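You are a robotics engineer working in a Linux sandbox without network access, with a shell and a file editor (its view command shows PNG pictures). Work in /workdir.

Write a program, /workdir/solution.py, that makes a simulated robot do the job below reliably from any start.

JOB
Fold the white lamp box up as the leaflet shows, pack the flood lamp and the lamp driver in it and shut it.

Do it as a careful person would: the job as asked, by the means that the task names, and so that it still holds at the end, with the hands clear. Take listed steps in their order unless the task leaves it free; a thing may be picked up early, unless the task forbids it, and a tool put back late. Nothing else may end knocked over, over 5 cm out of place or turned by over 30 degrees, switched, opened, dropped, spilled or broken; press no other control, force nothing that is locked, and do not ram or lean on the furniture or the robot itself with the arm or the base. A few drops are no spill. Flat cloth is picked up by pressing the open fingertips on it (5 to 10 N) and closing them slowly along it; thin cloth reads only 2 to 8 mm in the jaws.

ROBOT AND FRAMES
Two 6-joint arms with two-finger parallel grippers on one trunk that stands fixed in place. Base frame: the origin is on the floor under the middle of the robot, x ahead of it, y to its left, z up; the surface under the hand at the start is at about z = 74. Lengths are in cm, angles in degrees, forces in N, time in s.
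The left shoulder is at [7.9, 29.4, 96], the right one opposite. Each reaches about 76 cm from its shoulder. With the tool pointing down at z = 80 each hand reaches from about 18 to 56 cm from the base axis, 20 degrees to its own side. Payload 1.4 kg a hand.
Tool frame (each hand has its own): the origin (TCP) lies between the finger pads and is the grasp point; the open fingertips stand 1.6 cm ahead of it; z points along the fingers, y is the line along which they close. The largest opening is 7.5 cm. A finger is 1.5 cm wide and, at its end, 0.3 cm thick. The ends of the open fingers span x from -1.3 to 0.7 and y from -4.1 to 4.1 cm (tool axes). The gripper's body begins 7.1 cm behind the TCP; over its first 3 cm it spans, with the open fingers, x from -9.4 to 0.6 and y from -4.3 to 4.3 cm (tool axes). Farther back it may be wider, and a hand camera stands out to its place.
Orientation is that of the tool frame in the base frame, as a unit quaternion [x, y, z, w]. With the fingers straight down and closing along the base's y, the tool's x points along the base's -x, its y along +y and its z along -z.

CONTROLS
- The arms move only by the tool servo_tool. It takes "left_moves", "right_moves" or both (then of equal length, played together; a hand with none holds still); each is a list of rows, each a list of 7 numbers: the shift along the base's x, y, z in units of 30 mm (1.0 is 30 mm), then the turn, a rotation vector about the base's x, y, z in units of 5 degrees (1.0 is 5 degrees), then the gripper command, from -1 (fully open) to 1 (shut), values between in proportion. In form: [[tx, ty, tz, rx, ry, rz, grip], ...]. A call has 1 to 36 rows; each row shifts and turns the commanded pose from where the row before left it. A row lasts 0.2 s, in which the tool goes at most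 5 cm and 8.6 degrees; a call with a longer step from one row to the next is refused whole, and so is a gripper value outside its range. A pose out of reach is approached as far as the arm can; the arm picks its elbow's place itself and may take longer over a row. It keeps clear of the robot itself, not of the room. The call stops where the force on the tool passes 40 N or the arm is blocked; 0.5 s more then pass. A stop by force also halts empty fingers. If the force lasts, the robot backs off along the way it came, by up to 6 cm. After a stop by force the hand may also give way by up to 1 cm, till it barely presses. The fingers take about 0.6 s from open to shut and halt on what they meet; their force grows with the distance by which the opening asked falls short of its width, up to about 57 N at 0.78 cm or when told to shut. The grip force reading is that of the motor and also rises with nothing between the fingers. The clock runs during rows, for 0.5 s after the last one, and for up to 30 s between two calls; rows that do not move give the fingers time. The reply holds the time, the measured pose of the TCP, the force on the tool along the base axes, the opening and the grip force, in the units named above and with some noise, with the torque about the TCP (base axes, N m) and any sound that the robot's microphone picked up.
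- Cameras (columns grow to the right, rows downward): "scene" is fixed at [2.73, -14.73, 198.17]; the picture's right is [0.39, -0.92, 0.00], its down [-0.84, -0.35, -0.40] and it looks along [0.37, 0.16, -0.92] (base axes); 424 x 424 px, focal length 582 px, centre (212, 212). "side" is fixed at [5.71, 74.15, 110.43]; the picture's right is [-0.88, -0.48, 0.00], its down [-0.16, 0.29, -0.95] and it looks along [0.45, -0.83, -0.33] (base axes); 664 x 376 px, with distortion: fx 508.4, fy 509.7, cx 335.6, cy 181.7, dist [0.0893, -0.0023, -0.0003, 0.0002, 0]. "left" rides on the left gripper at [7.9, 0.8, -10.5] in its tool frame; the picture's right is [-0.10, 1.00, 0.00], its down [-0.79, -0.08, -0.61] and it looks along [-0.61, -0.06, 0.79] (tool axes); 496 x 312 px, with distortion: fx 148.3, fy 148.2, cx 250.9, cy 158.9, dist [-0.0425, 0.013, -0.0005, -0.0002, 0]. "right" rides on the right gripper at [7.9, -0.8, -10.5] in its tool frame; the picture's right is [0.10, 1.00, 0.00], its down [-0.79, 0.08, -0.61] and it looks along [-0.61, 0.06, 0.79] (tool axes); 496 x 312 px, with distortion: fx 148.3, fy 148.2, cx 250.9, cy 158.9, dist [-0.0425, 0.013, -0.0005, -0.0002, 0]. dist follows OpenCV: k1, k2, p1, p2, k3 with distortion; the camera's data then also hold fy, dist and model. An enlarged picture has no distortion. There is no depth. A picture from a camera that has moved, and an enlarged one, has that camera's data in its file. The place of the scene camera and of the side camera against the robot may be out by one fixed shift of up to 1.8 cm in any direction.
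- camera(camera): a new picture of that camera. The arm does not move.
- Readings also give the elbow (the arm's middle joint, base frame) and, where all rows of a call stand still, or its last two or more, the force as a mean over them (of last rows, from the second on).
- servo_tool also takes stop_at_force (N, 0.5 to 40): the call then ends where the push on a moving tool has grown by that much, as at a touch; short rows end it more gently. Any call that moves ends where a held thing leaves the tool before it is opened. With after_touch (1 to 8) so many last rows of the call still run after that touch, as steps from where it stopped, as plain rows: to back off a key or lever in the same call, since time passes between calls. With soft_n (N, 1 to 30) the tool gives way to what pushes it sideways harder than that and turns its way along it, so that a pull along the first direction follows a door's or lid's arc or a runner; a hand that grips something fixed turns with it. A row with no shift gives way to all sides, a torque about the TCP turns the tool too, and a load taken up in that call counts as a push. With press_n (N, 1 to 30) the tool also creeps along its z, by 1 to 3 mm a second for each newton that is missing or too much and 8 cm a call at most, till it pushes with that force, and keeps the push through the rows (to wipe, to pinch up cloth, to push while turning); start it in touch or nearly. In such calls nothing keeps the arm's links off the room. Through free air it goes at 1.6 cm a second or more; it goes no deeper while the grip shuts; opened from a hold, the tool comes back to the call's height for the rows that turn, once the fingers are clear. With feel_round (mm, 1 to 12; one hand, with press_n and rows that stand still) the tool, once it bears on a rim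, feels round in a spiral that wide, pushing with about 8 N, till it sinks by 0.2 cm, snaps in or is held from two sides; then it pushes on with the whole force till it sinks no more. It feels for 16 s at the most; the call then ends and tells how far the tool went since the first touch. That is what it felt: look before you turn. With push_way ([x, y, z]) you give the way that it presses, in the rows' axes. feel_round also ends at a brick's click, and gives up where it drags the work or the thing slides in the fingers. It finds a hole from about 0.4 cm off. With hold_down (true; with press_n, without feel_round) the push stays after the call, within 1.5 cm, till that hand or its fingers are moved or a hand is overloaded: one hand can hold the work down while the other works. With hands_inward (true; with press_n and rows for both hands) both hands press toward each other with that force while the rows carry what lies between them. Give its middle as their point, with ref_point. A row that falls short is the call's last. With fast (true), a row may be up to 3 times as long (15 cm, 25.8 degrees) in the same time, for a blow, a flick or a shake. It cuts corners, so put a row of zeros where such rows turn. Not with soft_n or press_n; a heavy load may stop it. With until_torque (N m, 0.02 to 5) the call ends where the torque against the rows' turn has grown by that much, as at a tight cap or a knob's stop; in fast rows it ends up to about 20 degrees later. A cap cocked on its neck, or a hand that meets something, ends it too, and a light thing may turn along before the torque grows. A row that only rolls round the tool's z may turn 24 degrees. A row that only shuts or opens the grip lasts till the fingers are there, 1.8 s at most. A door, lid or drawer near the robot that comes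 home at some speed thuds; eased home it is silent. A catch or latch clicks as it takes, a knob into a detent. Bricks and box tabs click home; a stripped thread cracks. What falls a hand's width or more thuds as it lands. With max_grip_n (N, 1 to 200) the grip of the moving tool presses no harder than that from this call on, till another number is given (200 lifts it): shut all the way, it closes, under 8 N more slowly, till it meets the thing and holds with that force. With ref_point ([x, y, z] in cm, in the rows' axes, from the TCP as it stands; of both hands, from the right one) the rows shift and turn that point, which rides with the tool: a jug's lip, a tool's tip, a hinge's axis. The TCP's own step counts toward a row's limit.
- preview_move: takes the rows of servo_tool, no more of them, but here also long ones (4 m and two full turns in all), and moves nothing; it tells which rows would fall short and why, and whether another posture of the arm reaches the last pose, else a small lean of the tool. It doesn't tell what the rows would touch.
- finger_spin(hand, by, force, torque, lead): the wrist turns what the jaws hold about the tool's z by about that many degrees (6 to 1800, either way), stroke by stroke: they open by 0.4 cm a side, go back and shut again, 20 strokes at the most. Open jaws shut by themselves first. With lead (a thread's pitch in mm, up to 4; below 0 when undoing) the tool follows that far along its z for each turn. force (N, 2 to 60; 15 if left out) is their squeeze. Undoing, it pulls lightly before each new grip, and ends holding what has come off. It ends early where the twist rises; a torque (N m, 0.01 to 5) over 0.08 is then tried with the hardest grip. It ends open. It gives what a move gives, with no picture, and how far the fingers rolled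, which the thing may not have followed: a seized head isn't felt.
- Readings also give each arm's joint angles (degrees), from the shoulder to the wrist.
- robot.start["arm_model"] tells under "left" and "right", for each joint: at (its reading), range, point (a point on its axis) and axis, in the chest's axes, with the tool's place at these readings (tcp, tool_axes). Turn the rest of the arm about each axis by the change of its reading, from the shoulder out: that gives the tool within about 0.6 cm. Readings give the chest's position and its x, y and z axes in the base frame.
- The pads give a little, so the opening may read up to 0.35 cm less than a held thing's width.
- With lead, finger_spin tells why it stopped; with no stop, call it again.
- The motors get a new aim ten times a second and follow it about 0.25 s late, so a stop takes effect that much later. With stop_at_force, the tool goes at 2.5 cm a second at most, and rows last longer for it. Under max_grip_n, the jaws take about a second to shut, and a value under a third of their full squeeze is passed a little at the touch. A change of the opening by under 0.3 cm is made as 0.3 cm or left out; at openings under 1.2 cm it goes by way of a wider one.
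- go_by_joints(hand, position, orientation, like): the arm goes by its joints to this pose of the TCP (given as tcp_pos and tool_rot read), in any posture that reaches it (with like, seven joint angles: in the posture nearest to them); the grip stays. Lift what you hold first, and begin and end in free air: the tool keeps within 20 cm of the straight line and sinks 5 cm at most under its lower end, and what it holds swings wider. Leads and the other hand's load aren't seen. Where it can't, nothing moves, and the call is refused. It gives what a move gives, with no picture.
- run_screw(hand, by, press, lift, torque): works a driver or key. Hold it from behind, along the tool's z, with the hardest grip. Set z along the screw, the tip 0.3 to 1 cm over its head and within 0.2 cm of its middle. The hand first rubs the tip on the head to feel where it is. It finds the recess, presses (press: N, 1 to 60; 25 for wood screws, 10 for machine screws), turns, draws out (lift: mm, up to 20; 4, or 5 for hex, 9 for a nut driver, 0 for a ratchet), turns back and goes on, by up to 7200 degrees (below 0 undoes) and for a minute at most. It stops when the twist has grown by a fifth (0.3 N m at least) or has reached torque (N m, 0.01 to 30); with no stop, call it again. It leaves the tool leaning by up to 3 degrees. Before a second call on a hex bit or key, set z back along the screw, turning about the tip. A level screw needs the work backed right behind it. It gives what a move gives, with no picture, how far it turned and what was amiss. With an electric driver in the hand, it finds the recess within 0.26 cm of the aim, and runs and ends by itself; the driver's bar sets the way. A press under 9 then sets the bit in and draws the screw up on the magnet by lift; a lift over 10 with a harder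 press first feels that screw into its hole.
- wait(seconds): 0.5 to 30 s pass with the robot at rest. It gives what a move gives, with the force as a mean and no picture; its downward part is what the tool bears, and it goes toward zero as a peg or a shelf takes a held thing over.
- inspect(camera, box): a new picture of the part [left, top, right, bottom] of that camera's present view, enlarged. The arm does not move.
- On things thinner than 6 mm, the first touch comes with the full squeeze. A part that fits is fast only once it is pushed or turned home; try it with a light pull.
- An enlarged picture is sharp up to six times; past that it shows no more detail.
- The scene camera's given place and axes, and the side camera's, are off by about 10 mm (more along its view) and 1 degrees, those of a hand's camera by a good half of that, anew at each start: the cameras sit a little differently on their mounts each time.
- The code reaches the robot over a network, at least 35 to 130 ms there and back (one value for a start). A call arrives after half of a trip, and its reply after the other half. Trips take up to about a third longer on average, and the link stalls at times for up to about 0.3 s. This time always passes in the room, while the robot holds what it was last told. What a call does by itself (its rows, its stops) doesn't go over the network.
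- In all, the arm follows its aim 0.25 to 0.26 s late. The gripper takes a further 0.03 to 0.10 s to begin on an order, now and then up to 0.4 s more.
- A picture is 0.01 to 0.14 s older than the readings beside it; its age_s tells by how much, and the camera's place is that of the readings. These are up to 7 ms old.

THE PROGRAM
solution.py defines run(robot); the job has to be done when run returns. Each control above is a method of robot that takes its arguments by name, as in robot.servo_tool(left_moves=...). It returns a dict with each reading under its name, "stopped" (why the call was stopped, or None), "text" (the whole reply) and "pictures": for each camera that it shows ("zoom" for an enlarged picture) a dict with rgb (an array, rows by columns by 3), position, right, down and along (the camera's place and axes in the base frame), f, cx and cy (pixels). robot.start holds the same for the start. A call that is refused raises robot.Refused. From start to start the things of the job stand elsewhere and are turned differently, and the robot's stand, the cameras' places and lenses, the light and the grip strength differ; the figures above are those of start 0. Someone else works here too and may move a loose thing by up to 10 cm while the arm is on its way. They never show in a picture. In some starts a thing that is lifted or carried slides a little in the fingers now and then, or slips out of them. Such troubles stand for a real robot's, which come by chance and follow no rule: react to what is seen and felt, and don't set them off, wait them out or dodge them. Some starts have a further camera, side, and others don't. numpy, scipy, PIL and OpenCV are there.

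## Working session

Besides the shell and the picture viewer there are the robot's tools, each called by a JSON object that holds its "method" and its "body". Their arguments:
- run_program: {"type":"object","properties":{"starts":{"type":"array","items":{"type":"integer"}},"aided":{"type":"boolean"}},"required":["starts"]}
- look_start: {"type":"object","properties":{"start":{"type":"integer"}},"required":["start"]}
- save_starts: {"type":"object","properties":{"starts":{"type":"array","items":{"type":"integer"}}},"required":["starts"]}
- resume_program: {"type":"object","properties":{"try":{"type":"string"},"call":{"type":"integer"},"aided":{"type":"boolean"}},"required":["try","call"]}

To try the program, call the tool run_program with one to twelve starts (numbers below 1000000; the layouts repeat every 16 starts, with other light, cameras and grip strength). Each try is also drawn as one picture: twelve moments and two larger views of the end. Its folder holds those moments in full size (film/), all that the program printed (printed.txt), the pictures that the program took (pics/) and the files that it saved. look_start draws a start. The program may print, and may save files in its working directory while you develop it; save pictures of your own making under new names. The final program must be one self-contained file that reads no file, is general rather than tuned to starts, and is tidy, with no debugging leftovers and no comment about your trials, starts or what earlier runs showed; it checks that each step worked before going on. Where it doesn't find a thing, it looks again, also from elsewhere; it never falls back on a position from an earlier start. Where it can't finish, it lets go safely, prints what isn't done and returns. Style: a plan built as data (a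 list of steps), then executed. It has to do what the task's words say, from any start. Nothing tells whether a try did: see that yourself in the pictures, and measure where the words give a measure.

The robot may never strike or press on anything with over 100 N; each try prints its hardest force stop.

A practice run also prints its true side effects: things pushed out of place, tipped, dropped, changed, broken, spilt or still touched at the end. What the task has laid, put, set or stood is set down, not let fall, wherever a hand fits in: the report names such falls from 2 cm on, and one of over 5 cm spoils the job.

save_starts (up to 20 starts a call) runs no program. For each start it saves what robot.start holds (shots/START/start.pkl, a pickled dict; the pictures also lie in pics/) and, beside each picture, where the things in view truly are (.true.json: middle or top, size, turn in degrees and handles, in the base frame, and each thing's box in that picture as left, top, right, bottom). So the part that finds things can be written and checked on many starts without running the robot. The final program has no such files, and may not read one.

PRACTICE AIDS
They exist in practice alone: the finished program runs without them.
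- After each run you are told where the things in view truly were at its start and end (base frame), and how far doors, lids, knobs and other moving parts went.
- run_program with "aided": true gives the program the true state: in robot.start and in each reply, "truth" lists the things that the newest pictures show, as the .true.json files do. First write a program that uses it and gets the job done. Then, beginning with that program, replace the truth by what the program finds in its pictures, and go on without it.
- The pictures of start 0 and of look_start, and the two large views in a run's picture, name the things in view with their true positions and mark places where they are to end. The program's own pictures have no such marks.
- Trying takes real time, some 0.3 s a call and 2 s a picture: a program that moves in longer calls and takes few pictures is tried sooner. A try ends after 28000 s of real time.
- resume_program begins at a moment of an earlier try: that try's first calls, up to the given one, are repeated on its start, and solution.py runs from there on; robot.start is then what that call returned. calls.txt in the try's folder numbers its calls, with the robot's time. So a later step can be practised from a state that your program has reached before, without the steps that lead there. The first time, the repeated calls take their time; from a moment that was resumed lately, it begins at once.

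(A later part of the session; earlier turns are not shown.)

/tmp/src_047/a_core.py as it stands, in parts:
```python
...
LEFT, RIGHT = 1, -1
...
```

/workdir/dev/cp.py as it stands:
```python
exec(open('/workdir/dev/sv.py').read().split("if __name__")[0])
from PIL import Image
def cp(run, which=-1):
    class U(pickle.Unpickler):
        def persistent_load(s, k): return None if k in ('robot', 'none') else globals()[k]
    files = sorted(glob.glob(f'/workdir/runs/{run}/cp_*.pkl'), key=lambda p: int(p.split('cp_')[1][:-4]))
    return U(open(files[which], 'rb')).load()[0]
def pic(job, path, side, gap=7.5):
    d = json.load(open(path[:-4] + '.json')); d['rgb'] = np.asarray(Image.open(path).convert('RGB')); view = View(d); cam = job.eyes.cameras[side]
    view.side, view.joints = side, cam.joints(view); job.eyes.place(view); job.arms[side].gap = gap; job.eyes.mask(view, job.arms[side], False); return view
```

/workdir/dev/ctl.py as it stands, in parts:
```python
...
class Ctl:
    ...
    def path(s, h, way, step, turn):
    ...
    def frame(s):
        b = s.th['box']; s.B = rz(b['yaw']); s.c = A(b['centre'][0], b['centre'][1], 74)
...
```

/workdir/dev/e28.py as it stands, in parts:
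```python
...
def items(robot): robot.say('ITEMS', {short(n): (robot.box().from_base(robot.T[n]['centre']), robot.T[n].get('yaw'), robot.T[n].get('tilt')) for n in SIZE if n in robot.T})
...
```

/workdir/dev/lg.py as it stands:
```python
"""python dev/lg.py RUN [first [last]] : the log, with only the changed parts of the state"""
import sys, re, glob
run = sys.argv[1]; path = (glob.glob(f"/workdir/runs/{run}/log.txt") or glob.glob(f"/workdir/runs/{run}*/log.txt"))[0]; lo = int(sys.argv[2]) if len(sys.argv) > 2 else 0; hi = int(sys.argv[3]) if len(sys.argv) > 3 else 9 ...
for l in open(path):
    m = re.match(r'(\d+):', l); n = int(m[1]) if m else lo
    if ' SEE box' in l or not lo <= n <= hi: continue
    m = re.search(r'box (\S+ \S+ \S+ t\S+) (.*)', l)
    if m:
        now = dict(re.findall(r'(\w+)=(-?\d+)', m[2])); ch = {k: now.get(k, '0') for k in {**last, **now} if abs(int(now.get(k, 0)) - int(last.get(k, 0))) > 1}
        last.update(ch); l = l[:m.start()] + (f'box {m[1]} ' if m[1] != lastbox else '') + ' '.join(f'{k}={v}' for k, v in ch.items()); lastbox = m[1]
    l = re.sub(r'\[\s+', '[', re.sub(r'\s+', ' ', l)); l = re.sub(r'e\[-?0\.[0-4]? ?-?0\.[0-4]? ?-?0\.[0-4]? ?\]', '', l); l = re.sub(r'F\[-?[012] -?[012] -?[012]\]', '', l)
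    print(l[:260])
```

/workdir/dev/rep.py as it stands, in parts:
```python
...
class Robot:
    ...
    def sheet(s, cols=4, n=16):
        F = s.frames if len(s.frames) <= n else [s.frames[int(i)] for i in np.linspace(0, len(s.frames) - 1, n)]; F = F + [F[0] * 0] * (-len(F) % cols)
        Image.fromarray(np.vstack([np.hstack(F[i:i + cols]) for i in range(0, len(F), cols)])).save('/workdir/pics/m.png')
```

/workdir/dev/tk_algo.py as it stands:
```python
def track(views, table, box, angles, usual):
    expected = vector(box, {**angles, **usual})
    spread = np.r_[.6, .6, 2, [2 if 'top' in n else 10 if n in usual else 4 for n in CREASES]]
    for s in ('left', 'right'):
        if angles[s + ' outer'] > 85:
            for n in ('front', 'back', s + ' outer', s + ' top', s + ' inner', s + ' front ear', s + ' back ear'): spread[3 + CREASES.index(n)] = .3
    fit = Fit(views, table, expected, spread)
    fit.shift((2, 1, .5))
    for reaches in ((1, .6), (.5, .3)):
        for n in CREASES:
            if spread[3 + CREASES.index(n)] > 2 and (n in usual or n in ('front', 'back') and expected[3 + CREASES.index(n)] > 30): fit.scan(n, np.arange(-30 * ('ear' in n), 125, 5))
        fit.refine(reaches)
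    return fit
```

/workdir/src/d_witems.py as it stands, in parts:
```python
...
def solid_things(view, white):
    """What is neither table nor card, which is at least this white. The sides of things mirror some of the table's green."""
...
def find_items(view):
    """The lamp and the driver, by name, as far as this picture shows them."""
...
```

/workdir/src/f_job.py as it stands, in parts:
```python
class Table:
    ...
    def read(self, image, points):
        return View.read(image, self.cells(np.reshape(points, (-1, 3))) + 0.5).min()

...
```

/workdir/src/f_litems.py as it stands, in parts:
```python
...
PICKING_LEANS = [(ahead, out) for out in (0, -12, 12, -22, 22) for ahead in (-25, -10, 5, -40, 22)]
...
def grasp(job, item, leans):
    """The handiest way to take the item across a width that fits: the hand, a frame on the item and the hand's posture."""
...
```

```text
truly, parts that move: white lamp box right outer wall turns from 90 (shut) to 0 (open) degrees: -0 at the start, -0.1 to 90.5 on the way, 89.6 at the end; white lamp box right wall top turns from 90 (shut) to 0 (open) degrees: -0 at the start, -0 to 96 on the way, 93.8 at the end; white lamp box right inner wall turns from 90 (shut) to 0 (open) degrees: -0 at the start, -0 to 107.2 on the way, 85.5 at the end; white lamp box right back ear turns from 90 (shut) to 0 (open) degrees: 0 at the start, -34.1 to 147.9 on the way, 89.5 at the end; white lamp box right front ear turns from 90 (shut) to 0 (open) degrees: -0 at the start, -22 to 170.1 on the way, 89.5 at the end; white lamp box back wall turns from 90 (shut) to 0 (open) degrees: -0 at the start, -0.1 to 154.5 on the way, 91.1 at the end; white lamp box right lid wing turns from 90 (shut) to 0 (open) degrees: 0 at the start, -1.4 to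 162.6 on the way, 89.6 at the end; white lamp box front wall turns from 90 (shut) to 0 (open) degrees: 0 at the start, 0 to 150.5 on the way, 89.3 at the end

start 66: the program ran to its end; ended at 601 s after 321 calls; force stops 1, the hardest at 40 N; side effects: none; picture: runs/051_start66/film.png
truly, at the start (base frame, cm): white lamp box middle [36.3, -2.1, 74.1], turned -51.0 degrees; flood lamp middle [41.7, 35.9, 75.2], turned 142.0 degrees; white lamp box inside top [36.6, -1.8, 74.2], turned -51.0 degrees; lamp driver middle [49.4, -25.0, 74.9], turned -167.0 degrees; white lamp box left back ear middle [35.8, 11.2, 74.1], turned to 0.0 degrees (shut 90.0, open 0.0); white lamp box left lid wing middle [42.5, 16.1, 74.1], turned to 0.0 degrees (shut 90.0, open 0.0); white lamp box left wall top middle [26.8, 9.5, 74.1], turned to -0.0 degrees (shut 90.0, open 0.0); white lamp box left inner wall middle [24.7, 12.0, 74.1], turned to -0.0 degrees (shut 90.0, open 0.0); white lamp box left outer wall middle [28.9, 7.0, 74.1], turned to -0.0 degrees (shut 90.0, open 0.0); white lamp box back wall middle [42.6, 3.1, 74.1], turned to -0.0 degrees (shut 90.0, open 0.0); white lamp box front wall middle [30.0, -7.3, 74.1], turned to 0.0 degrees (shut 90.0, open 0.0); white lamp box lid middle [48.9, 8.3, 74.1], turned to -0.0 degrees (shut 90.0, open 0.0); white lamp box left front ear middle [23.4, 1.0, 74.1], turned to -0.0 degrees (shut 90.0, open 0.0); white lamp box tuck flap middle [54.9, 13.2, 74.1], turned to -0.0 degrees (shut 90.0, open 0.0); white lamp box right front ear middle [36.8, -15.3, 74.1], turned to -0.0 degrees (shut 90.0, open 0.0); white lamp box right outer wall middle [43.7, -11.1, 74.1], turned to -0.0 degrees (shut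 90.0, open 0.0)
truly, at the end (base frame, cm): white lamp box middle [39.0, 0.4, 74.1], turned -93.0 degrees; flood lamp middle [38.9, 2.8, 75.4], turned 176.0 degrees; white lamp box inside top [39.4, 0.4, 74.2], turned -93.0 degrees; lamp driver middle [38.6, -3.5, 75.1], turned 176.0 degrees; white lamp box left wall top middle [39.5, 8.8, 80.3], turned to 94.8 degrees (shut 90.0, open 0.0); white lamp box right wall top middle [38.6, -8.0, 80.3], turned to 94.5 degrees (shut 90.0, open 0.0); white lamp box left front ear middle [36.6, 8.9, 77.1], turned to 89.5 degrees (shut 90.0, open 0.0); white lamp box right front ear middle [35.7, -7.8, 77.1], turned to 89.5 degrees (shut 90.0, open 0.0); white lamp box left outer wall middle [39.5, 9.0, 77.2], turned to 89.6 degrees (shut 90.0, open 0.0); white lamp box left lid wing middle [39.5, 8.2, 77.8], turned to 89.1 degrees (shut 90.0, open 0.0); white lamp box right outer wall middle [38.6, -8.2, 77.2], turned to 89.6 degrees (shut 90.0, open 0.0); white lamp box left inner wall middle [39.5, 8.5, 77.2], turned to 84.5 degrees (shut 90.0, open 0.0); white lamp box right lid wing middle [38.7, -7.4, 77.8], turned to 89.1 degrees (shut 90.0, open 0.0); white lamp box right inner wall middle [38.6, -7.7, 77.2], turned to 84.8 degrees (shut 90.0, open 0.0); white lamp box right back ear middle [41.4, -8.1, 77.0], turned to 89.5 degrees (shut 90.0, open 0.0); white lamp box left back ear middle [42.3, 8.6, 77.0], turned to 89.5 degrees (shut 90.0, open 0.0)
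truly, parts that move: white lamp box left back ear turns from 90 (shut) to 0 (open) degrees: 0 at the start, -48.2 to 171.3 on the way, 89.5 at the end; white lamp box left lid wing turns from 90 (shut) to 0 (open) degrees: 0 at the start, 0 to 159.2 on the way, 89.1 at the end; white lamp box left wall top turns from 90 (shut) to 0 (open) degrees: -0 at the start, -0.3 to 101.1 on the way, 94.8 at the end; white lamp box left inner wall turns from 90 (shut) to 0 (open) degrees: -0 at the start, -0 to 108 on the way, 84.5 at the end; white lamp box left outer wall turns from 90 (shut) to 0 (open) degrees: -0 at the start, -0 to 90.5 on the way, 89.6 at the end; white lamp box back wall turns from 90 (shut) to 0 (open) degrees: -0 at the start, -0 to 158.1 on the way, 91.2 at the end; white lamp box front wall turns from 90 (shut) to 0 (open) degrees: 0 at the start, 0 to 146 on the way, 89.2 at the end; white lamp box lid turns from 90 (shut) to 0 (open) degrees: -0 at the start, -4.6 to 91.2 on the way, 91.2 at the end
```

```bash
cd /workdir; for d in runs/051_*; do echo "== $d: $(grep -E 'FAILED|ALL DONE|CRASH' $d/log.txt | cut -c1-150)"; grep ' DO ' $d/log.txt | awk '{printf "%s ", $3}'; echo; done
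```

```text
== runs/051_start64: 318:627s ALL DONE box 39.1 0.3 -2 t0 front=89 back=91 lid=91 tuck=88 lfe=90 lbe=90 lw=89 lo=90 lt=91 li=89 rfe=89 rbe=90 rw=90 ro=90 rt=90 ri=90
0 1 2 3 4 5 6 6 7 8 9 10 11 12 13 14 15 16 17 18 22 23 24 25 27 28 29 30 31 32 
== runs/051_start65: 303:583s ALL DONE box 38.1 1.7 0 t0 front=89 back=91 lid=91 tuck=88 lfe=90 lbe=90 lw=89 lo=90 lt=93 li=86 rfe=90 rbe=90 rw=89 ro=90 rt=94 ri=85
0 1 3 3 4 5 6 7 8 9 10 11 12 13 14 15 16 17 18 19 22 23 24 25 27 28 29 30 31 32 
== runs/051_start66: 321:601s ALL DONE box 39.0 0.4 -3 t0 front=89 back=91 lid=91 tuck=88 lfe=90 lbe=90 lw=89 lo=90 lt=95 li=84 rfe=90 rbe=90 rw=89 ro=90 rt=94 ri=85
0 1 3 4 5 6 6 7 8 9 10 11 12 13 14 15 16 17 18 22 23 24 25 27 28 28 28 29 30 31 32 
== runs/051_start67: 103:195s FAILED 7 fold the front and back walls up the box gets away from the hand that is to steady it box 32.1 -6.8 77 t0 front=17 back=105 tuck=2 l
0 2 3 4 5 6 7 7 
== runs/051_start69: 341:658s ALL DONE box 38.3 0.6 2 t0 front=89 back=91 lid=92 tuck=88 lfe=90 lbe=90 lw=90 lo=90 lt=95 li=84 rfe=90 rbe=90 rw=89 ro=90 rt=90 ri=89
0 1 3 4 5 6 6 7 8 9 10 11 12 13 14 15 16 17 18 18 22 23 24 25 25 26 27 28 29 30 31 32 
== runs/051_start71: 89:132s FAILED 5 raise the back wall the box is not to be made out box 34.1 4.2 -96 t6 back=7 lid=-2 tuck=35
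0 1 2 3 4 4 4 5 
== runs/051_start74: 162:334s FAILED 13 set the front wall upright could not set the front wall upright box 41.6 -0.8 2 t0 front=90 back=67 tuck=3 lfe=92 lbe=91 rfe=91 rbe
0 1 3 3 4 5 6 6 7 8 9 10 11 12 13 13 13 
== runs/051_start75: 316:591s ALL DONE box 40.8 1.0 -3 t0 front=89 back=91 lid=91 tuck=88 lfe=90 lbe=90 lw=89 lo=90 lt=90 li=90 rfe=90 rbe=90 rw=89 ro=90 rt=92 ri=88
0 1 2 3 4 4 5 6 7 8 9 10 11 12 13 14 15 15 16 17 18 22 23 24 25 27 28 29 30 31 32 
== runs/051_start76: 50:47s FAILED 2 set the flood lamp aside the robot refused a move (row 1 steps farther than a row can; nothing moved) box 27.2 -3.7 -45 t0 
0 1 1 2 2 2 
== runs/051_start77: 314:619s ALL DONE box 41.9 -1.5 2 t0 front=89 back=91 lid=91 tuck=88 lfe=90 lbe=90 lw=91 lo=90 lt=92 li=87 rfe=90 rbe=90 rw=90 ro=90 rt=93 ri=86
0 1 2 3 4 5 6 6 7 8 9 10 11 12 13 14 15 16 17 18 22 23 24 25 27 28 29 30 31 32 
== runs/051_start78: 336:637s ALL DONE box 39.6 -0.6 -1 t0 front=89 back=91 lid=91 tuck=88 lfe=90 lbe=90 lw=91 lo=90 lt=94 li=85 rfe=90 rbe=90 rw=90 ro=90 rt=94 ri=86
0 1 1 1 2 3 4 5 6 6 7 8 9 10 11 12 13 14 15 16 17 18 22 23 24 25 26 27 28 29 30 31 32 
== runs/051_start79: 287:565s ALL DONE box 38.4 -0.5 2 t0 front=89 back=91 lid=91 tuck=88 lfe=90 lbe=90 lw=89 lo=90 lt=90 li=89 rfe=90 rbe=90 rw=89 ro=90 rt=94 ri=85
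0 2 3 4 5 6 7 8 9 10 11 12 13 14 15 16 17 18 22 23 24 25 27 28 29 30 31 32 
```

```bash
cd /workdir && python dev/lg.py 051_start76 15; python dev/lg.py 051_start71 55
```

```text
15:11s blank (26.4,-3.7,-45.1) true (27.2,-3.7,-45.0) edge 13.0 goal (34.0,4.0,-88.0) 8 {'ld': ('(19.1,27.4,-9.5)', [24.5, -43.1, 74.9])} 
15:11s DO 1 set the lamp driver aside 
15:11s DO 1 set the lamp driver aside 
16:14s l[-15.7 23.5 16. ] r[18.3 -10.2 16.1] box 27.2 -3.7 -45 t0 
17:15s l[-10.5 18.6 20.3] r[13.5 -5.1 20.5]e[0.3 0.2 0.5] 
20:17s l[-15.7 23.6 15.9] r[18.3 -10.4 16. ] 
21:18s l[-15.2 36.9 15. ] r[31.8 -9.9 15. ] 
24:20s l[-15.5 23.6 16. ] r[18.5 -10.1 15.9] 
25:21s l[-22.2 25.5 14.9] r[20.6 -16.8 14.9] 
28:23s r[26.2 -30.2 8.7] l[-15.6 23.5 16. ] 
31:24s r[25.4 -30. 3.9] 
32:25s r[25.9 -30. 0.7] 
33:29s r[25.6 -29.9 2.7] 
34:31s r[32. -10.6 2.4]e[0.5 0.1 -0.3] 
35:32s r[31.7 -11. 2.9] 
36:33s r[32. -10.8 0.4] 
37:36s r[31.4 -11.4 4. ]F[3 0 0] 
38:37s r[30.6 -12.4 10.7]e[0.2 -0.1 0.7] 
38:37s DO 2 set the flood lamp aside 
39:40s l[-25.4 15.8 8.9] r[18.4 -10.3 16.1] 
41:40s DO 2 set the flood lamp aside 
42:41s TEXT left hand out of reach, approached as far as the arm can: row 1 (row 1: the arm would meet the robot's body; short by 0.5 cm and 6.0 degrees) 
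43:42s TEXT left hand out of reach, approached as far as the arm can: row 1 (row 1: the arm would meet the robot's body; short by 0.8 cm and 13.0 degrees) 
44:43s l[-25.2 15.5 8.9] r[18.4 -10.3 16. ] 
46:43s DO 2 set the flood lamp aside 
48:45s TEXT left hand out of reach, approached as far as the arm can: row 2 (row 2: joint 6 at its end (1 is at the shoulder); short by 0.0 cm and 7.0 degrees) 
49:46s TEXT left hand out of reach, approached as far as the arm can: row 1 (row 1: joint 6 at its end (1 is at the shoulder); short by 0.0 cm and 14.0 degrees) 
50:47s TEXT left hand out of reach, approached as far as the arm can: row 1 (row 1: joint 6 at its end (1 is at the shoulder); short by 0.0 cm and 21.0 degrees) 
50:47s FAILED 2 set the flood lamp aside the robot refused a move (row 1 steps farther than a row can; nothing moved) 
50:47s CP failed 
55:78s l[1. 0.3 -0.2]F[1 0 18] box 34.4 4.5 -97 t0 
55:78s r[26.4 0.3 -0.2] 
56:80s r[22.1 0.2 4.8] 
57:82s r[29.7 -0.2 4.8]e[-0.2 -0.5 -0.2] 
59:82s SAW (32.7,5.4,-95.4) err -0.4 -0.2 -0.1 0.003/0.82 
59:82s DO 4 lift the end of the lid 
60:85s r[28.5 -0.3 0.9] 
61:87s r[28.4 0.2 -0.3]F[2 1 13] 
62:90s r[26.6 0.2 -0.2]e[0.3 0.6 -0.2]F[-2 -12 0] 
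63:93s r[22.1 0.1 4.5] tuck=5
64:94s r[29.8 -0.2 4.9]e[-0.3 -0.5 -0.1] 
66:94s SAW (32.7,5.5,-95.4) err -0.3 -0.1 -0.2 0.003/0.83 
66:94s DO 4 lift the end of the lid 
67:97s r[28.6 -0.2 1.1] 
68:99s r[28.5 0.1 -0.3]F[0 1 9] 
69:102s r[26.7 0.5 -0.1]e[0.5 0.5 -0.1]F[-2 -13 2] 
70:105s r[22.8 0.4 4.8] tuck=75
71:107s r[29.8 -0.2 4.9]e[-0.2 -0.5 -0.1] tuck=35
73:107s SAW (32.7,5.6,-95.4) err -0.4 -0.0 -0.2 0.003/0.81 
73:107s DO 5 raise the back wall 
74:109s r[24.9 -0.4 2.5] 
75:111s r[24.5 -0. 2.9]e[0. 0.2 0.6] tuck=43
76:112s TEXT stopped in row 3 (left hand): the force on the tool passed its limit at 40 N (the readings are from after the stop); the commanded pose is now the measured one 
77:114s l[2. 0.2 -0.2]F[0 -2 16] box 34.1 4.2 -96 t0 
77:114s r[24.7 0. 3.5] 
78:116s r[18.3 -0. 20.2]e[-0. 0.5 0.6] back=6 lid=-2
81:120s l[-7.7 0.4 8.5]e[0.2 0.6 -0.5] box 34.1 4.2 -96 t6 tuck=35
84:123s l[-18. -2.3 16.2] r[29.3 2.3 15.8] 
87:132s l[-11. -1.7 20.4] r[22.3 1.3 20.4] 
89:132s SAW (32.7,5.6,-95.4) err -0.1 0.3 -1.2 back-8 0.031/0.42! 0.072/0.37! 0.052/0.37! 
89:132s FAILED 5 raise the back wall the box is not to be made out 
89:132s CP failed 
```

```bash
cd /workdir && export OMP_NUM_THREADS=1 && ls runs/051_start76/pics/*.png | tail -9 | tr '\n' ' '; cat > /tmp/c2.py <<'E'
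exec(open('/workdir/dev/cp.py').read())
import os
ims=[]
for run,k in (('051_start76',1),('051_start76',2)):
    job=cp(run); files=sorted(glob.glob(f'runs/{run}/pics/*.png'))
    a,b=[(files[i-1],f) for i,f in enumerate(files) if 'zoom' in f][k]
    side=LEFT if 'left' in os.path.basename(a) else RIGHT
    for f in (a,b):
        v=pic(job,f,side)
        ims.append((255*(v.rgb[...,::-1]/200).clip(0,1)**.6).astype(np.uint8))
        for w in (0.55,0.75): ims.append(cv2.cvtColor(solid_things(v,w)*255,cv2.COLOR_GRAY2BGR))
        for n,i in find_items(v).items():
            g=grasp(job,i,PICKING_LEANS); print(f,n,i.misfit,i.frame.x,i.frame.y,i.frame.yaw,g and (g[1].yaw,g[2]))
sheet(ims,3,0.7)
E
python /tmp/c2.py
```

```text
runs/051_start76/pics/026_right.png runs/051_start76/pics/029_left.png runs/051_start76/pics/030_right.png runs/051_start76/pics/033_right.png runs/051_start76/pics/034_zoom.png runs/051_start76/pics/046_left.png runs/051_start76/pics/047_zoom.png runs/051_start76/pics/052_left.png runs/051_start76/pics/053_zoom.png runs/051_start76/pics/046_left.png flood lamp 0.051212844 19.802358290565227 25.17987113798572 -17.03197080200736 (72.96802919799264, (0, -25, -12))
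runs/051_start76/pics/047_zoom.png flood lamp 0.06817739 19.79095770915496 25.204048004578695 -16.8367496515974 (73.1632503484026, (0, -25, -12))
runs/051_start76/pics/052_left.png flood lamp 0.07751054 20.137491477080584 25.341344032650632 -20.91556294232602 (69.08443705767398, (0, 5, 0))
runs/051_start76/pics/053_zoom.png flood lamp 0.079260096 20.197302998669716 25.117541822775248 159.9692472324346 (249.9692472324346, (0, -25, 12))
```

View /workdir/pics/m.png

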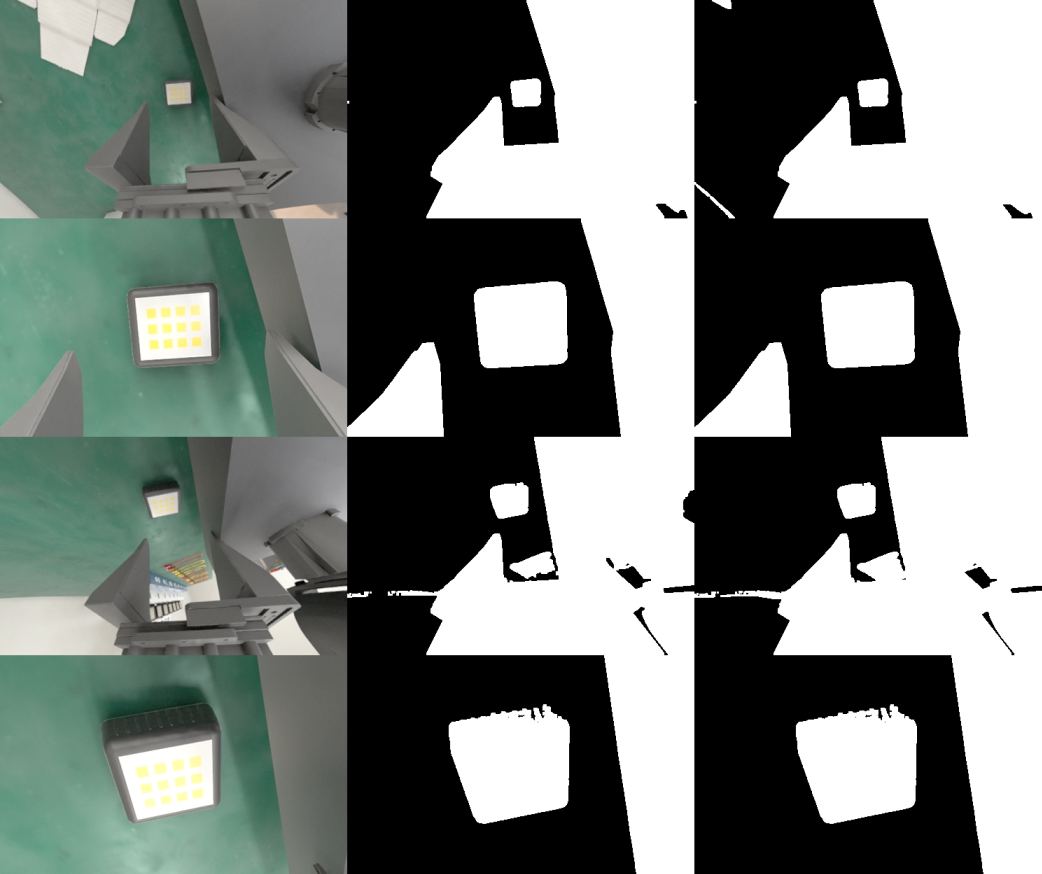

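```bash
cd /workdir && python dev/lg.py 051_start71 44 55; grep -h "stopped in" runs/051_*/log.txt | cut -c1-100; for s in 64 65 77 78; do n=$(grep "stopped in" runs/051_start$s/log.txt | head -1 | cut -d: -f1); echo == $s; python dev/lg.py 051_start$s $((n-3)) $((n+2)); done
```

```text
44:63s l[3.5 -7.3 12.2] r[19.8 13.5 12.2] box 34.2 3.6 -97 t0 
46:63s CP after 3 
46:63s DO 4 lift the end of the lid 
47:66s l[1.4 -0.2 6.9] r[29.3 -0.3 9. ] 
48:67s l[1.7 -0.4 1. ] 
49:69s l[1.4 -0.4 -0.1]F[-1 -2 14] 
51:69s SAW (32.6,4.6,-95.2) err -0.3 -0.0 0.1 0.002/0.93 
52:71s r[28.3 0.1 0.9] 
53:73s r[28.3 0.2 -0.3]F[-1 -1 9] 
54:76s TEXT stopped in row 9 (left hand): the force on the tool passed its limit at 40 N (the readings are from after the stop); the commanded pose is now the measured one 
55:78s l[1. 0.3 -0.2]F[1 0 18] box 34.4 4.5 -97 t0 
55:78s r[26.4 0.3 -0.2] 
179:374s   TEXT stopped in row 2 (right hand): the held thing left the tool; the commanded pose is n
210:426s   TEXT stopped in row 2 (right hand): the force on the tool passed its limit at 40 N (the r
148:300s   TEXT stopped in row 2 (left hand): the force on the tool passed its limit at 40 N (the re
162:328s   TEXT stopped in row 3 (right hand): the held thing left the tool; the commanded pose is n
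156:314s   TEXT stopped in row 2 (left hand): the force on the tool passed its limit at 40 N (the re
170:342s   TEXT stopped in row 3 (right hand): the held thing left the tool; the commanded pose is n
211:417s   TEXT stopped in row 3 (left hand): the held thing left the tool; the commanded pose is no
182:376s   TEXT stopped in row 3 (right hand): the held thing left the tool; the commanded pose is n
223:451s   TEXT stopped in row 3 (left hand): the held thing left the tool; the commanded pose is no
54:76s   TEXT stopped in row 9 (left hand): the force on the tool passed its limit at 40 N (the read
76:112s   TEXT stopped in row 3 (left hand): the force on the tool passed its limit at 40 N (the rea
128:263s   TEXT the right forearm leant on something, up to 13 N | stopped in row 11 (right hand): t
222:427s   TEXT stopped in row 3 (left hand): the held thing left the tool; the commanded pose is no
168:345s   TEXT stopped in row 2 (left hand): the force on the tool passed its limit at 40 N (the re
221:450s   TEXT stopped in row 3 (left hand): the held thing left the tool; the commanded pose is no
181:352s   TEXT stopped in row 1 (left hand): the force on the tool passed its limit at 40 N (the re
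195:380s   TEXT stopped in row 3 (right hand): the held thing left the tool; the commanded pose is n
153:321s   TEXT stopped in row 3 (right hand): the held thing left the tool; the commanded pose is n
194:396s   TEXT stopped in row 3 (left hand): the held thing left the tool; the commanded pose is no
== 64
176:364s SAW (39.2,0.3,-4.3) err -0.2 0.1 0.4 0.000/0.85 
176:364s DO 18 roll the right side wall over the ears 
177:368s r[-1.6 -7.7 5.2] box 39.7 0.0 -5 t0 front=87 back=85 tuck=3 lfe=97 lbe=91 rfe=89 rbe=89 ro=84 rt=55 ri=45
178:372s r[-1.6 -7.9 2.9] ro=90 rt=85 ri=83
179:374s TEXT stopped in row 2 (right hand): the held thing left the tool; the commanded pose is now the measured one 
180:375s l[-0.9 4.2 -0. ]e[-0.6 0.4 -0.2]F[-1 -1 17] rt=73 ri=107
181:376s r[-1.6 -8.3 3.1]F[2 -1 -4] 
== 65
145:294s r[-2.4 -19.1 2.3] box 38.8 1.4 -1 t0 front=90 back=92 tuck=3 lfe=92 lbe=90 rfe=94 rbe=85 ri=32
146:296s r[-2. -18.4 2.9]e[0. 0.7 0.6]F[1 -1 4] ri=42
147:300s r[-2.8 -15.2 8.7]e[-0.8 -0.4 -0.2] box 38.5 1.3 -3 t5 back=84 ri=25 ro=41 rt=2
148:300s TEXT stopped in row 2 (left hand): the force on the tool passed its limit at 40 N (the readings are from after the stop); the commanded pose is now the measured one 
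149:302s l[-1.1 4.4 -0.1]e[-0.6 0.5 -0.3]F[-2 0 16] box 38.4 1.3 -2 t0 front=85 ri=19
149:302s r[-2.4 -15. 9.1] 
== 77
165:339s r[-2. -19. 2.4] box 41.9 -1.2 2 t0 front=91 back=92 tuck=3 lfe=96 lbe=97 rfe=93 rbe=88 ri=34
166:341s r[-1.6 -18.5 2.8]e[0.4 0.7 0.5]F[0 -2 3] ri=43
167:344s r[-2. -15.1 8.8] box 41.8 -1.3 1 t5 back=86 ri=22 ro=45
168:345s TEXT stopped in row 2 (left hand): the force on the tool passed its limit at 40 N (the readings are from after the stop); the commanded pose is now the measured one 
169:346s l[-0.8 4.4 -0.2]e[-0.6 0.6 -0.4]F[0 0 16] box 41.8 -1.3 1 t0 front=87 ri=20 ro=41
169:346s r[-1.5 -15. 9. ] 
== 78
178:344s r[-2.5 -18.8 2.5]e[-0.5 0.3 0.2] box 40.2 -0.9 -1 t0 front=90 back=92 tuck=3 lfe=90 lbe=97 rfe=95 rbe=83 ri=28
179:347s r[-2.1 -18.2 2.9]e[-0.2 0.9 0.6] ri=42
180:351s r[-2.9 -14.8 8.8]e[-0.9 0.1 -0.2] box 39.9 -1.1 -3 t4 back=84 ri=20 ro=45 rt=2
181:352s TEXT stopped in row 1 (left hand): the force on the tool passed its limit at 40 N (the readings are from after the stop); the commanded pose is now the measured one 
182:353s l[-1. 3.9 -0. ]e[-0.5 0.4 -0.2]F[-1 0 21] box 39.8 -1.0 -3 t0 ri=17 ro=42
182:353s r[-2.4 -14.6 8.9] 
```

```bash
cd /workdir && python dev/lg.py 051_start67 38; python dev/lg.py 051_start74 140
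```

```text
39:50s SAW (33.2,-3.2,82.7) err -0.1 0.2 0.2 0.001/0.93 
40:53s l[28.2 0. 1. ] box 32.2 -3.4 83 t0 
41:55s l[28. -0.2 -0.2]F[0 1 11] 
42:58s l[26.3 -0.3 -0.3]e[0.1 -1. -0.3]F[0 12 0] 
43:60s l[23.2 -0.3 4.9]e[0.4 0.7 0.5]F[0 3 3] tuck=66
44:62s l[29.6 -0. 4.8] tuck=30
46:62s SAW (33.1,-3.3,82.5) err -0.1 0.2 0.1 0.001/0.87 
46:62s DO 5 raise the back wall 
47:65s l[24.4 -0.2 2.3] 
48:68s l[23.8 -0.3 2.6]e[0.2 -0.9 0.3]F[0 1 3] tuck=42
49:74s l[16.9 -0.7 16.5]e[0.7 0.2 0.1] box 32.2 -2.9 84 t0 tuck=15 back=50 lid=2
50:76s l[18.6 -0.6 20. ]e[0.6 -0.3 0.4] tuck=4 back=43 lid=0
52:76s SAW (33.2,-2.8,83.5) err -0.0 0.1 0.1 0.001/0.83 
52:76s DO 6 raise the front wall 
53:80s r[-8.7 -0. 9. ] 
54:83s l[1.6 -0.2 5.5]e[-0.3 0.1 -0.5] r[-15.2 -2.4 9.1] 
55:84s l[1.3 -0.2 0.9] 
56:86s l[1.4 -0.5 0. ]F[-2 0 18] 
58:86s SAW (33.1,-2.9,83.9) err -0.1 0.0 0.4 0.001/0.86 
59:89s r[-12.4 -2.5 1.1] 
60:91s r[-12.3 -2.6 -0.3]F[0 -2 10] 
61:94s r[-10.7 -3. 0. ]e[0.6 0.8 0. ]F[-2 -14 0] front=2
62:96s r[-5.5 -2.8 5. ]e[0.4 0.8 0.1] front=15
63:98s r[-14.1 -2.3 4.6] 
65:98s SAW (33.3,-3.6,84.6) err 0.0 -0.6 1.2 front+5 0.013/0.51 
65:98s DO 7 fold the front and back walls up 
66:103s r[-2.1 0. 1.9]e[-0.1 -0.2 -0.8] front=17
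67:105s r[-3.2 0.8 -0.3]e[-1. -1.6 -2.5]F[0 -3 8] 
68:108s l[20.7 -0.8 23. ]e[0.5 -0.1 -0. ] 
69:111s l[12.8 0.2 3.2] 
70:114s l[2.3 0.2 2.8]F[-2 2 4] box 32.4 -2.8 81 t0 back=139 lbe=-2 rbe=-2
71:118s r[-21.6 -0.4 10.1] 
72:120s l[2.1 0.2 2.1]e[-0.1 0.6 -0.2]F[0 1 15] back=148 lbe=-11 rbe=-11
74:135s l[21.8 -0. 12.2] box 32.6 -4.3 76 t0 back=100 lbe=-33 rbe=-33
76:135s SAW (33.3,-4.3,75.4) err -0.3 0.0 -0.0 0.000/0.79 
76:135s DO 7 fold the front and back walls up 
77:144s l[1.5 -0.4 5.8] r[-15. -2.3 8.9] tuck=2 back=122
78:145s l[0.9 -0.5 2.1]e[-0.2 -0.6 1.1]F[1 0 6] back=154 lbe=-35 rbe=-35
79:147s l[0.8 -0.5 1.2]e[-0.2 -0.6 1. ]F[-2 -1 19] back=164 lbe=-61 rbe=-61
82:152s l[20.3 -0.3 23. ] box 32.4 -5.2 76 t0 back=103 lbe=-67 rbe=-38
83:154s l[26.9 8.5 16.2] r[-19.4 -3.8 16. ] lbe=-38
85:154s SAW (33.2,-5.4,75.2) err -0.2 -0.1 -0.2 0.110/0.55! 0.000/0.82 
86:165s l[1.4 -0.4 5.7] r[-14.9 -2.7 8.9] back=124
87:166s l[1. -0.4 2. ]e[-0.2 -0.5 1. ]F[-1 1 4] back=155 lbe=-40 rbe=-40
88:168s l[0.9 -0.4 1. ]e[-0.2 -0.6 0.8]F[-3 0 18] back=166 lbe=-73 rbe=-73
91:173s l[20.4 -0.5 22.9]e[0.6 0.2 -0.1] box 32.3 -5.9 76 t0 back=104 lbe=-75 rbe=-41
92:175s l[27.9 8.9 15.9] r[-18.4 -3.6 15.9] lbe=-41
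94:175s SAW (33.1,-6.1,75.0) err -0.2 -0.1 -0.4 0.125/0.59! 0.000/0.83 
95:185s l[1.5 -0.5 5.9] r[-15. -2.6 8.7] back=122
96:186s l[1.1 -0.4 1.9]e[-0.2 -0.3 0.9]F[-1 1 4] back=156 lbe=-43 rbe=-43
97:188s l[1. -0.5 1. ]e[-0.2 -0.5 0.8]F[-4 1 18] back=166 lbe=-73 rbe=-73
100:193s l[20.3 -0.4 22.8]e[0.5 0.2 -0.2] box 32.1 -6.8 77 t0 back=105 lbe=-76 rbe=-42
101:195s l[28.5 8.9 16.3] r[-17.6 -3.8 15.8] lbe=-43
103:195s SAW (33.0,-7.0,75.9) err -0.1 -0.2 -0.6 lfe+5 0.125/0.62! 0.000/0.85 
103:195s FAILED 7 fold the front and back walls up the box gets away from the 
103:195s CP failed box 32.1 -6.8 77 t0 
140:294s l[-3.3 22. 13.5]e[-0.5 0.6 -0.5] box 41.6 -0.8 2 t0 front=72 back=67 tuck=3 lfe=92 lbe=91 rfe=91 rbe=84
142:300s l[-1.3 4. 4.6] r[-2.7 -22.2 14.2]e[0.4 -0.7 0.2] 
143:302s l[-0.7 4. 0.9] 
144:304s l[-0.8 4. -0. ]F[0 -2 14] 
146:304s SAW (40.6,-1.3,1.1) err -0.3 0.0 0.5 0.000/0.74 
148:310s r[-8.4 -6.6 2.5] 
149:312s r[-5.5 -7. 3.5] front=92
150:315s r[-6.4 -20.1 12.3]e[0.6 -0.1 0.3] front=90
152:315s SAW (40.6,-1.3,1.4) err -0.3 0.1 0.8 front-33 0.000/0.67 
152:315s DO 13 set the front wall upright 
153:319s r[-8.8 -6.6 2. ] 
154:322s r[-5.4 -6.9 3.5] front=92
155:324s r[-6.5 -20. 12.3]e[0.5 0. 0.3] front=90
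157:324s SAW (40.6,-1.3,1.4) err -0.3 0.1 0.8 front-33 rbe+5 0.000/0.67 
157:324s DO 13 set the front wall upright 
158:329s r[-8.8 -6.6 1.9] 
159:331s r[-5.5 -6.9 3.5] front=92
160:334s r[-6.4 -20.1 12.3]e[0.6 -0.1 0.3] front=90
162:334s SAW (40.6,-1.3,1.3) err -0.3 0.1 0.7 front-33 0.000/0.66 
162:334s FAILED 13 set the front wall upright could not set the front wall upright 
162:334s CP failed 
```

```bash
cd /workdir && cat dev/tk.py; ls runs/051_start74/v_* | tail -8; grep -h SAW runs/051_*/log.txt | grep -E '[a-z][+-][0-9]|!' | cut -c1-150 | head -70
```

```text
"""python dev/tk.py [RUN[:k,k]] : the tracker on saved pictures, from the last true state and the usual outcome"""
exec(open('/workdir/dev/sv.py').read().split("if __name__")[0])
cv2.setNumThreads(1)
BOTH = int(os.environ.get('BOTH', 0))
def ear(s, w): return {f'{s} {w} ear': 90}
USUAL = {4: {'tuck': 36}, 5: {'back': 43, 'tuck': 8}, 6: {'front': 35}, 7: {'front': 82, 'back': 88, **{f'{s} {w} ear': -14 for s in ('left', 'right') for w in ('front', 'back')}},
         9: ear('left', 'back'), 10: ear('left', 'front'), 11: ear('right', 'back'), 12: ear('right', 'front'), 27: {'left wing': 86}, 28: {'tuck': 65}, 29: {'right wing': 86}, 30: {'lid': 91, 'tuck': 88}}
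for k, s in ((13, 'right'), (19, 'left')):
    USUAL.update({k: {'front': 89}, k + 1: {'back': 91}, k + 2: {f'{s} inner': 32}, k + 3: {f'{s} outer': 43, f'{s} inner': 16}, k + 4: {f'{s} top': 52, f'{s} inner': 40, f'{s} outer': 49}, k + 5: {f'{s} outer': 89.6, f'{s} top': 90, f'{s} inner': 89}})
def table_of(run):
    class U(pickle.Unpickler):
        def persistent_load(s, k): return None if k in ('robot', 'none') else globals()[k]
    return U(open(sorted(glob.glob(f'/workdir/runs/{run}/cp_*.pkl'))[0], 'rb')).load()[0].table
def vector(box, angles): return np.r_[box.x, box.y, box.yaw, [angles[n] for n in CREASES]]
exec(open('/workdir/dev/tk_algo.py').read())
def one(a):
    run, ks = a; S, table, out = sees(run), table_of(run), []
    for k, s in enumerate(S):
        if ks and k not in ks: continue
        last = S[k - 1]['angles'] if k else dict.fromkeys(CREASES, 0.0); true = vector(s['box'], s['angles'])
        changed = k and (k + 1 == len(S) or S[k + 1]['step'] != s['step'] or max(abs(s['angles'][n] - last[n]) for n in USUAL.get(s['step'], ['lid'])) > 12)
        usual = USUAL.get(s['step'], {}) if changed else {}
        t = time.process_time(); views = [v for v in s['views'] if BOTH or s['step'] < 8 or np.linalg.norm(s['box'].from_base(forward(v.side, v.joints)[0])[:2]) > 10] or s['views']; s['views'] = views; fit = track(s['views'], table, s['before'], last, usual); err = fit.state - true; err[2] = wrap(err[2])
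        for side in ('left', 'right'): i = 3 + CREASES.index(side + ' top'); err[i + 1] += err[i]; err[i] = 0
        out.append((run, k, s['step'], err, true, fit.stray(), time.process_time() - t, [draw(v, Frame(*fit.state[:3]), dict(zip(CREASES, fit.state[3:])), camera=v.nudged(p.nudge)) for v, p in zip(s['views'], fit.pictures)] if ks else None))
    return out
if __name__ == '__main__':
    from multiprocessing import Pool
    jobs = [(a.split(':')[0], [int(k) for k in a.split(':')[1].split(',')] if ':' in a else None) for a in sys.argv[1:]] or [(f'045_start{n}', None) for n in (1, 2, 4, 7, 14)]
    with Pool(2) as p: R = sum(p.map(one, jobs, 1), [])
    for run, k, step, err, true, stray, t, ims in R:
        bad = {short(n): f'{true[3 + i]:.0f}{err[3 + i]:+.0f}' for i, n in enumerate(CREASES) if abs(err[3 + i]) > 6}
        if bad or ims or np.hypot(*err[:2]) > .7 or abs(err[2]) > 2.5 or stray > .05: print(run[4:], k, 'step', step, err[:3], bad, f'stray {stray:.2f}')
    E = np.array([r[3] for r in R]); print(len(R), 'rms', np.sqrt((E[:, :3] ** 2).mean(0)).round(2), np.sqrt((E[:, 3:] ** 2).mean(0)), f'{np.mean([r[6] for r in R]):.1f}s')
    if R[0][7]: sheet(sum((r[7] for r in R), []))
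runs/051_start74/v_146_left1.pkl
runs/051_start74/v_146_right1.pkl
runs/051_start74/v_152_left1.pkl
runs/051_start74/v_152_right1.pkl
runs/051_start74/v_157_left1.pkl
runs/051_start74/v_157_right1.pkl
runs/051_start74/v_162_left1.pkl
runs/051_start74/v_162_right1.pkl
80:126s SAW (34.6,-2.6,87.4) err -0.3 0.2 0.0 0.052/0.26! 0.000/0.83
199:404s SAW (39.2,0.1,-4.5) err -0.2 -0.1 0.1 lfe-6 0.001/0.72
206:416s SAW (39.1,0.1,-4.5) err -0.3 -0.1 0.1 lfe-7 0.001/0.66
213:428s SAW (38.7,0.1,-2.1) err -0.2 -0.3 -0.4 lfe-11 li-5 0.001/0.67
221:445s SAW (38.6,0.1,-2.1) err -0.2 -0.2 -0.4 lfe-6 0.001/0.71
240:477s SAW (38.1,0.4,-1.7) err -0.7 0.0 -0.1 tuck+6 0.001/0.79
255:499s SAW (38.1,0.3,-1.7) err -0.8 -0.1 -0.0 tuck+14 rw+5 0.001/0.76
258:501s SAW (38.0,0.3,-1.7) err -0.8 -0.1 -0.1 tuck+16 lw+5 rw+5 0.001/0.76
272:522s SAW (38.1,0.2,-1.8) err -0.7 -0.1 -0.1 tuck+17 lw+6 rw+6 0.001/0.76
277:532s SAW (38.7,0.6,-2.3) err 0.1 0.2 0.3 tuck+17 lw+6 rw+5 0.000/0.56
284:550s SAW (38.5,0.5,-1.5) err 0.0 0.1 0.2 tuck+14 rw+7 0.000/0.72
290:562s SAW (38.6,0.7,-2.8) err -0.1 0.3 -0.2 rw+7 0.000/0.75
303:592s SAW (38.7,0.5,-2.4) err -0.2 0.0 -0.7 rw-75 0.000/0.75
105:204s SAW (39.4,1.0,-1.8) err -0.2 -0.1 -0.3 rbe+5 0.000/0.80
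111:218s SAW (39.5,1.1,-1.0) err -0.1 -0.0 0.4 lfe+5 0.000/0.88
116:231s SAW (39.5,1.1,-0.8) err -0.1 0.0 0.6 lfe+5 0.000/0.79
121:244s SAW (39.4,1.1,-1.4) err -0.2 0.0 0.1 lfe+7 0.000/0.82
127:258s SAW (39.5,1.1,-1.0) err -0.1 0.1 0.5 lfe+6 0.000/0.83
132:267s SAW (39.3,1.1,-0.8) err -0.3 0.0 0.6 rbe+5 0.000/0.77
173:343s SAW (39.2,1.1,-2.9) err -0.0 0.1 1.5 ri+7 0.000/0.79
201:393s SAW (38.5,0.9,-0.7) err -0.1 -0.3 0.7 lfe-7 0.001/0.73
226:438s SAW (37.9,1.1,-0.1) err -0.7 0.0 0.3 tuck+9 0.001/0.80
240:459s SAW (37.7,1.0,-0.1) err -0.9 -0.0 0.4 tuck+17 lw+6 rw+5 0.002/0.79
243:460s SAW (37.9,1.0,0.1) err -0.8 -0.1 0.5 tuck+18 lw+6 rw+5 0.002/0.79
257:480s SAW (37.8,0.8,-0.8) err -0.7 -0.2 0.7 tuck+18 lw+7 rw+7 0.002/0.79
262:491s SAW (38.4,1.3,-0.9) err -0.1 0.3 0.6 lid-5 tuck+18 lw+5 rw+5 0.001/0.58
269:508s SAW (38.4,1.4,-0.8) err -0.0 0.2 1.6 tuck+17 lw+5 rw+7 0.003/0.73
275:520s SAW (38.5,1.5,-2.5) err -0.2 0.4 0.9 rw+8 0.002/0.75
288:549s SAW (38.8,1.2,-2.0) err -0.1 -0.1 -0.6 rw-71 0.000/0.76
69:102s SAW (34.0,-1.9,84.4) err -0.1 0.1 0.5 0.038/0.38! 0.000/0.76
81:127s SAW (34.0,-2.3,85.1) err -0.2 -0.3 0.2 front+6 ro+5 0.001/0.72
129:258s SAW (39.8,0.7,-2.2) err -0.2 0.2 -0.0 rfe+5 0.000/0.74
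135:271s SAW (39.9,0.7,-2.1) err -0.1 0.3 0.0 rbe+5 0.000/0.70
140:281s SAW (39.8,0.7,-2.1) err -0.2 0.3 0.1 lid-9 rbe+6 0.000/0.67
145:292s SAW (39.9,0.7,-2.2) err -0.1 0.2 1.0 lid-7 rw+6 0.000/0.71
201:392s SAW (39.0,0.4,-3.7) err -0.2 -0.1 0.5 lid-5 lfe-7 li-6 0.001/0.76
208:407s SAW (39.0,0.3,-4.0) err -0.2 -0.1 0.1 lbe+5 0.001/0.71
227:439s SAW (38.5,0.4,-3.5) err -0.7 -0.1 0.7 lw+5 0.001/0.68
241:460s SAW (38.7,0.2,-3.7) err -0.4 -0.2 0.4 tuck+5 lw+5 0.001/0.69
244:461s SAW (38.7,0.1,-3.9) err -0.4 -0.3 0.3 lw+5 0.001/0.70
306:568s SAW (39.1,0.5,-3.2) err -0.0 0.2 -0.1 rw-78 0.000/0.68
65:98s SAW (33.3,-3.6,84.6) err 0.0 -0.6 1.2 front+5 0.013/0.51
85:154s SAW (33.2,-5.4,75.2) err -0.2 -0.1 -0.2 0.110/0.55! 0.000/0.82
94:175s SAW (33.1,-6.1,75.0) err -0.2 -0.1 -0.4 0.125/0.59! 0.000/0.83
103:195s SAW (33.0,-7.0,75.9) err -0.1 -0.2 -0.6 lfe+5 0.125/0.62! 0.000/0.85
70:106s SAW (33.9,-2.4,85.8) err -1.4 0.2 -1.7 lfe-22 lbe-24 0.040/0.23! 0.002/0.69
75:121s SAW (34.8,-2.5,88.4) err -0.5 0.1 0.8 lfe-20 lbe-24 0.002/0.81
82:132s SAW (34.8,-1.9,89.9) err -0.6 -0.1 1.3 lfe-18 lbe-22 0.001/0.72
93:169s SAW (35.2,-2.5,84.5) err -0.5 0.2 -0.0 front+9 lfe-9 rfe-6 0.000/0.81
114:224s SAW (40.7,0.6,-2.2) err -0.4 -0.2 1.2 li+5 0.002/0.79
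141:285s SAW (40.4,0.6,-2.7) err -0.7 -0.2 0.7 rbe+5 0.000/0.79
159:320s SAW (39.9,0.7,-6.9) err -0.3 -0.1 0.5 ro+7 0.000/0.83
179:366s SAW (38.8,0.7,1.3) err -0.3 -0.2 -0.2 lfe-5 0.000/0.82
192:391s SAW (38.7,0.8,1.4) err -0.4 -0.1 0.8 lfe-5 0.000/0.80
200:404s SAW (38.9,0.7,0.9) err -0.2 -0.3 0.3 lfe-7 0.001/0.71
207:416s SAW (38.7,0.7,1.0) err -0.4 -0.2 0.5 lfe-8 0.001/0.71
213:426s SAW (38.4,0.8,2.8) err -0.3 -0.2 0.3 lfe-11 0.001/0.72
220:441s SAW (38.4,0.8,3.3) err -0.2 -0.2 0.7 lfe-6 0.001/0.74
236:466s SAW (38.5,0.8,2.7) err -0.2 -0.2 0.1 lfe-7 lo-38 li-34 0.001/0.71
252:492s SAW (38.5,0.8,2.9) err -0.2 -0.2 0.3 lfe-6 li+9 0.001/0.71
265:515s SAW (37.8,1.0,3.2) err -0.8 0.0 0.7 tuck+5 0.000/0.77
279:536s SAW (37.5,1.1,3.1) err -1.1 -0.0 0.6 tuck+12 0.001/0.75
282:537s SAW (37.7,1.1,3.3) err -0.8 -0.1 0.7 tuck+12 lw+5 0.000/0.77
296:558s SAW (38.0,1.1,2.7) err -0.5 0.0 0.1 tuck+6 lw+5 0.000/0.81
301:568s SAW (38.4,1.1,2.8) err -0.1 0.1 0.2 tuck+6 0.002/0.61
308:585s SAW (38.4,1.2,2.3) err -0.1 0.0 0.8 tuck+6 lw+5 rw+5 0.002/0.73
313:596s SAW (38.3,1.3,2.8) err -0.2 0.2 1.2 rw+5 0.002/0.77
326:625s SAW (38.7,0.9,2.4) err -0.4 -0.3 -0.2 rw-74 0.001/0.77
89:132s SAW (32.7,5.6,-95.4) err -0.1 0.3 -1.2 back-8 0.031/0.42! 0.072/0.37! 0.052/0.37!
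77:126s SAW (34.4,2.8,-90.6) err -0.2 0.1 0.8 0.106/0.28! 0.000/0.79
```

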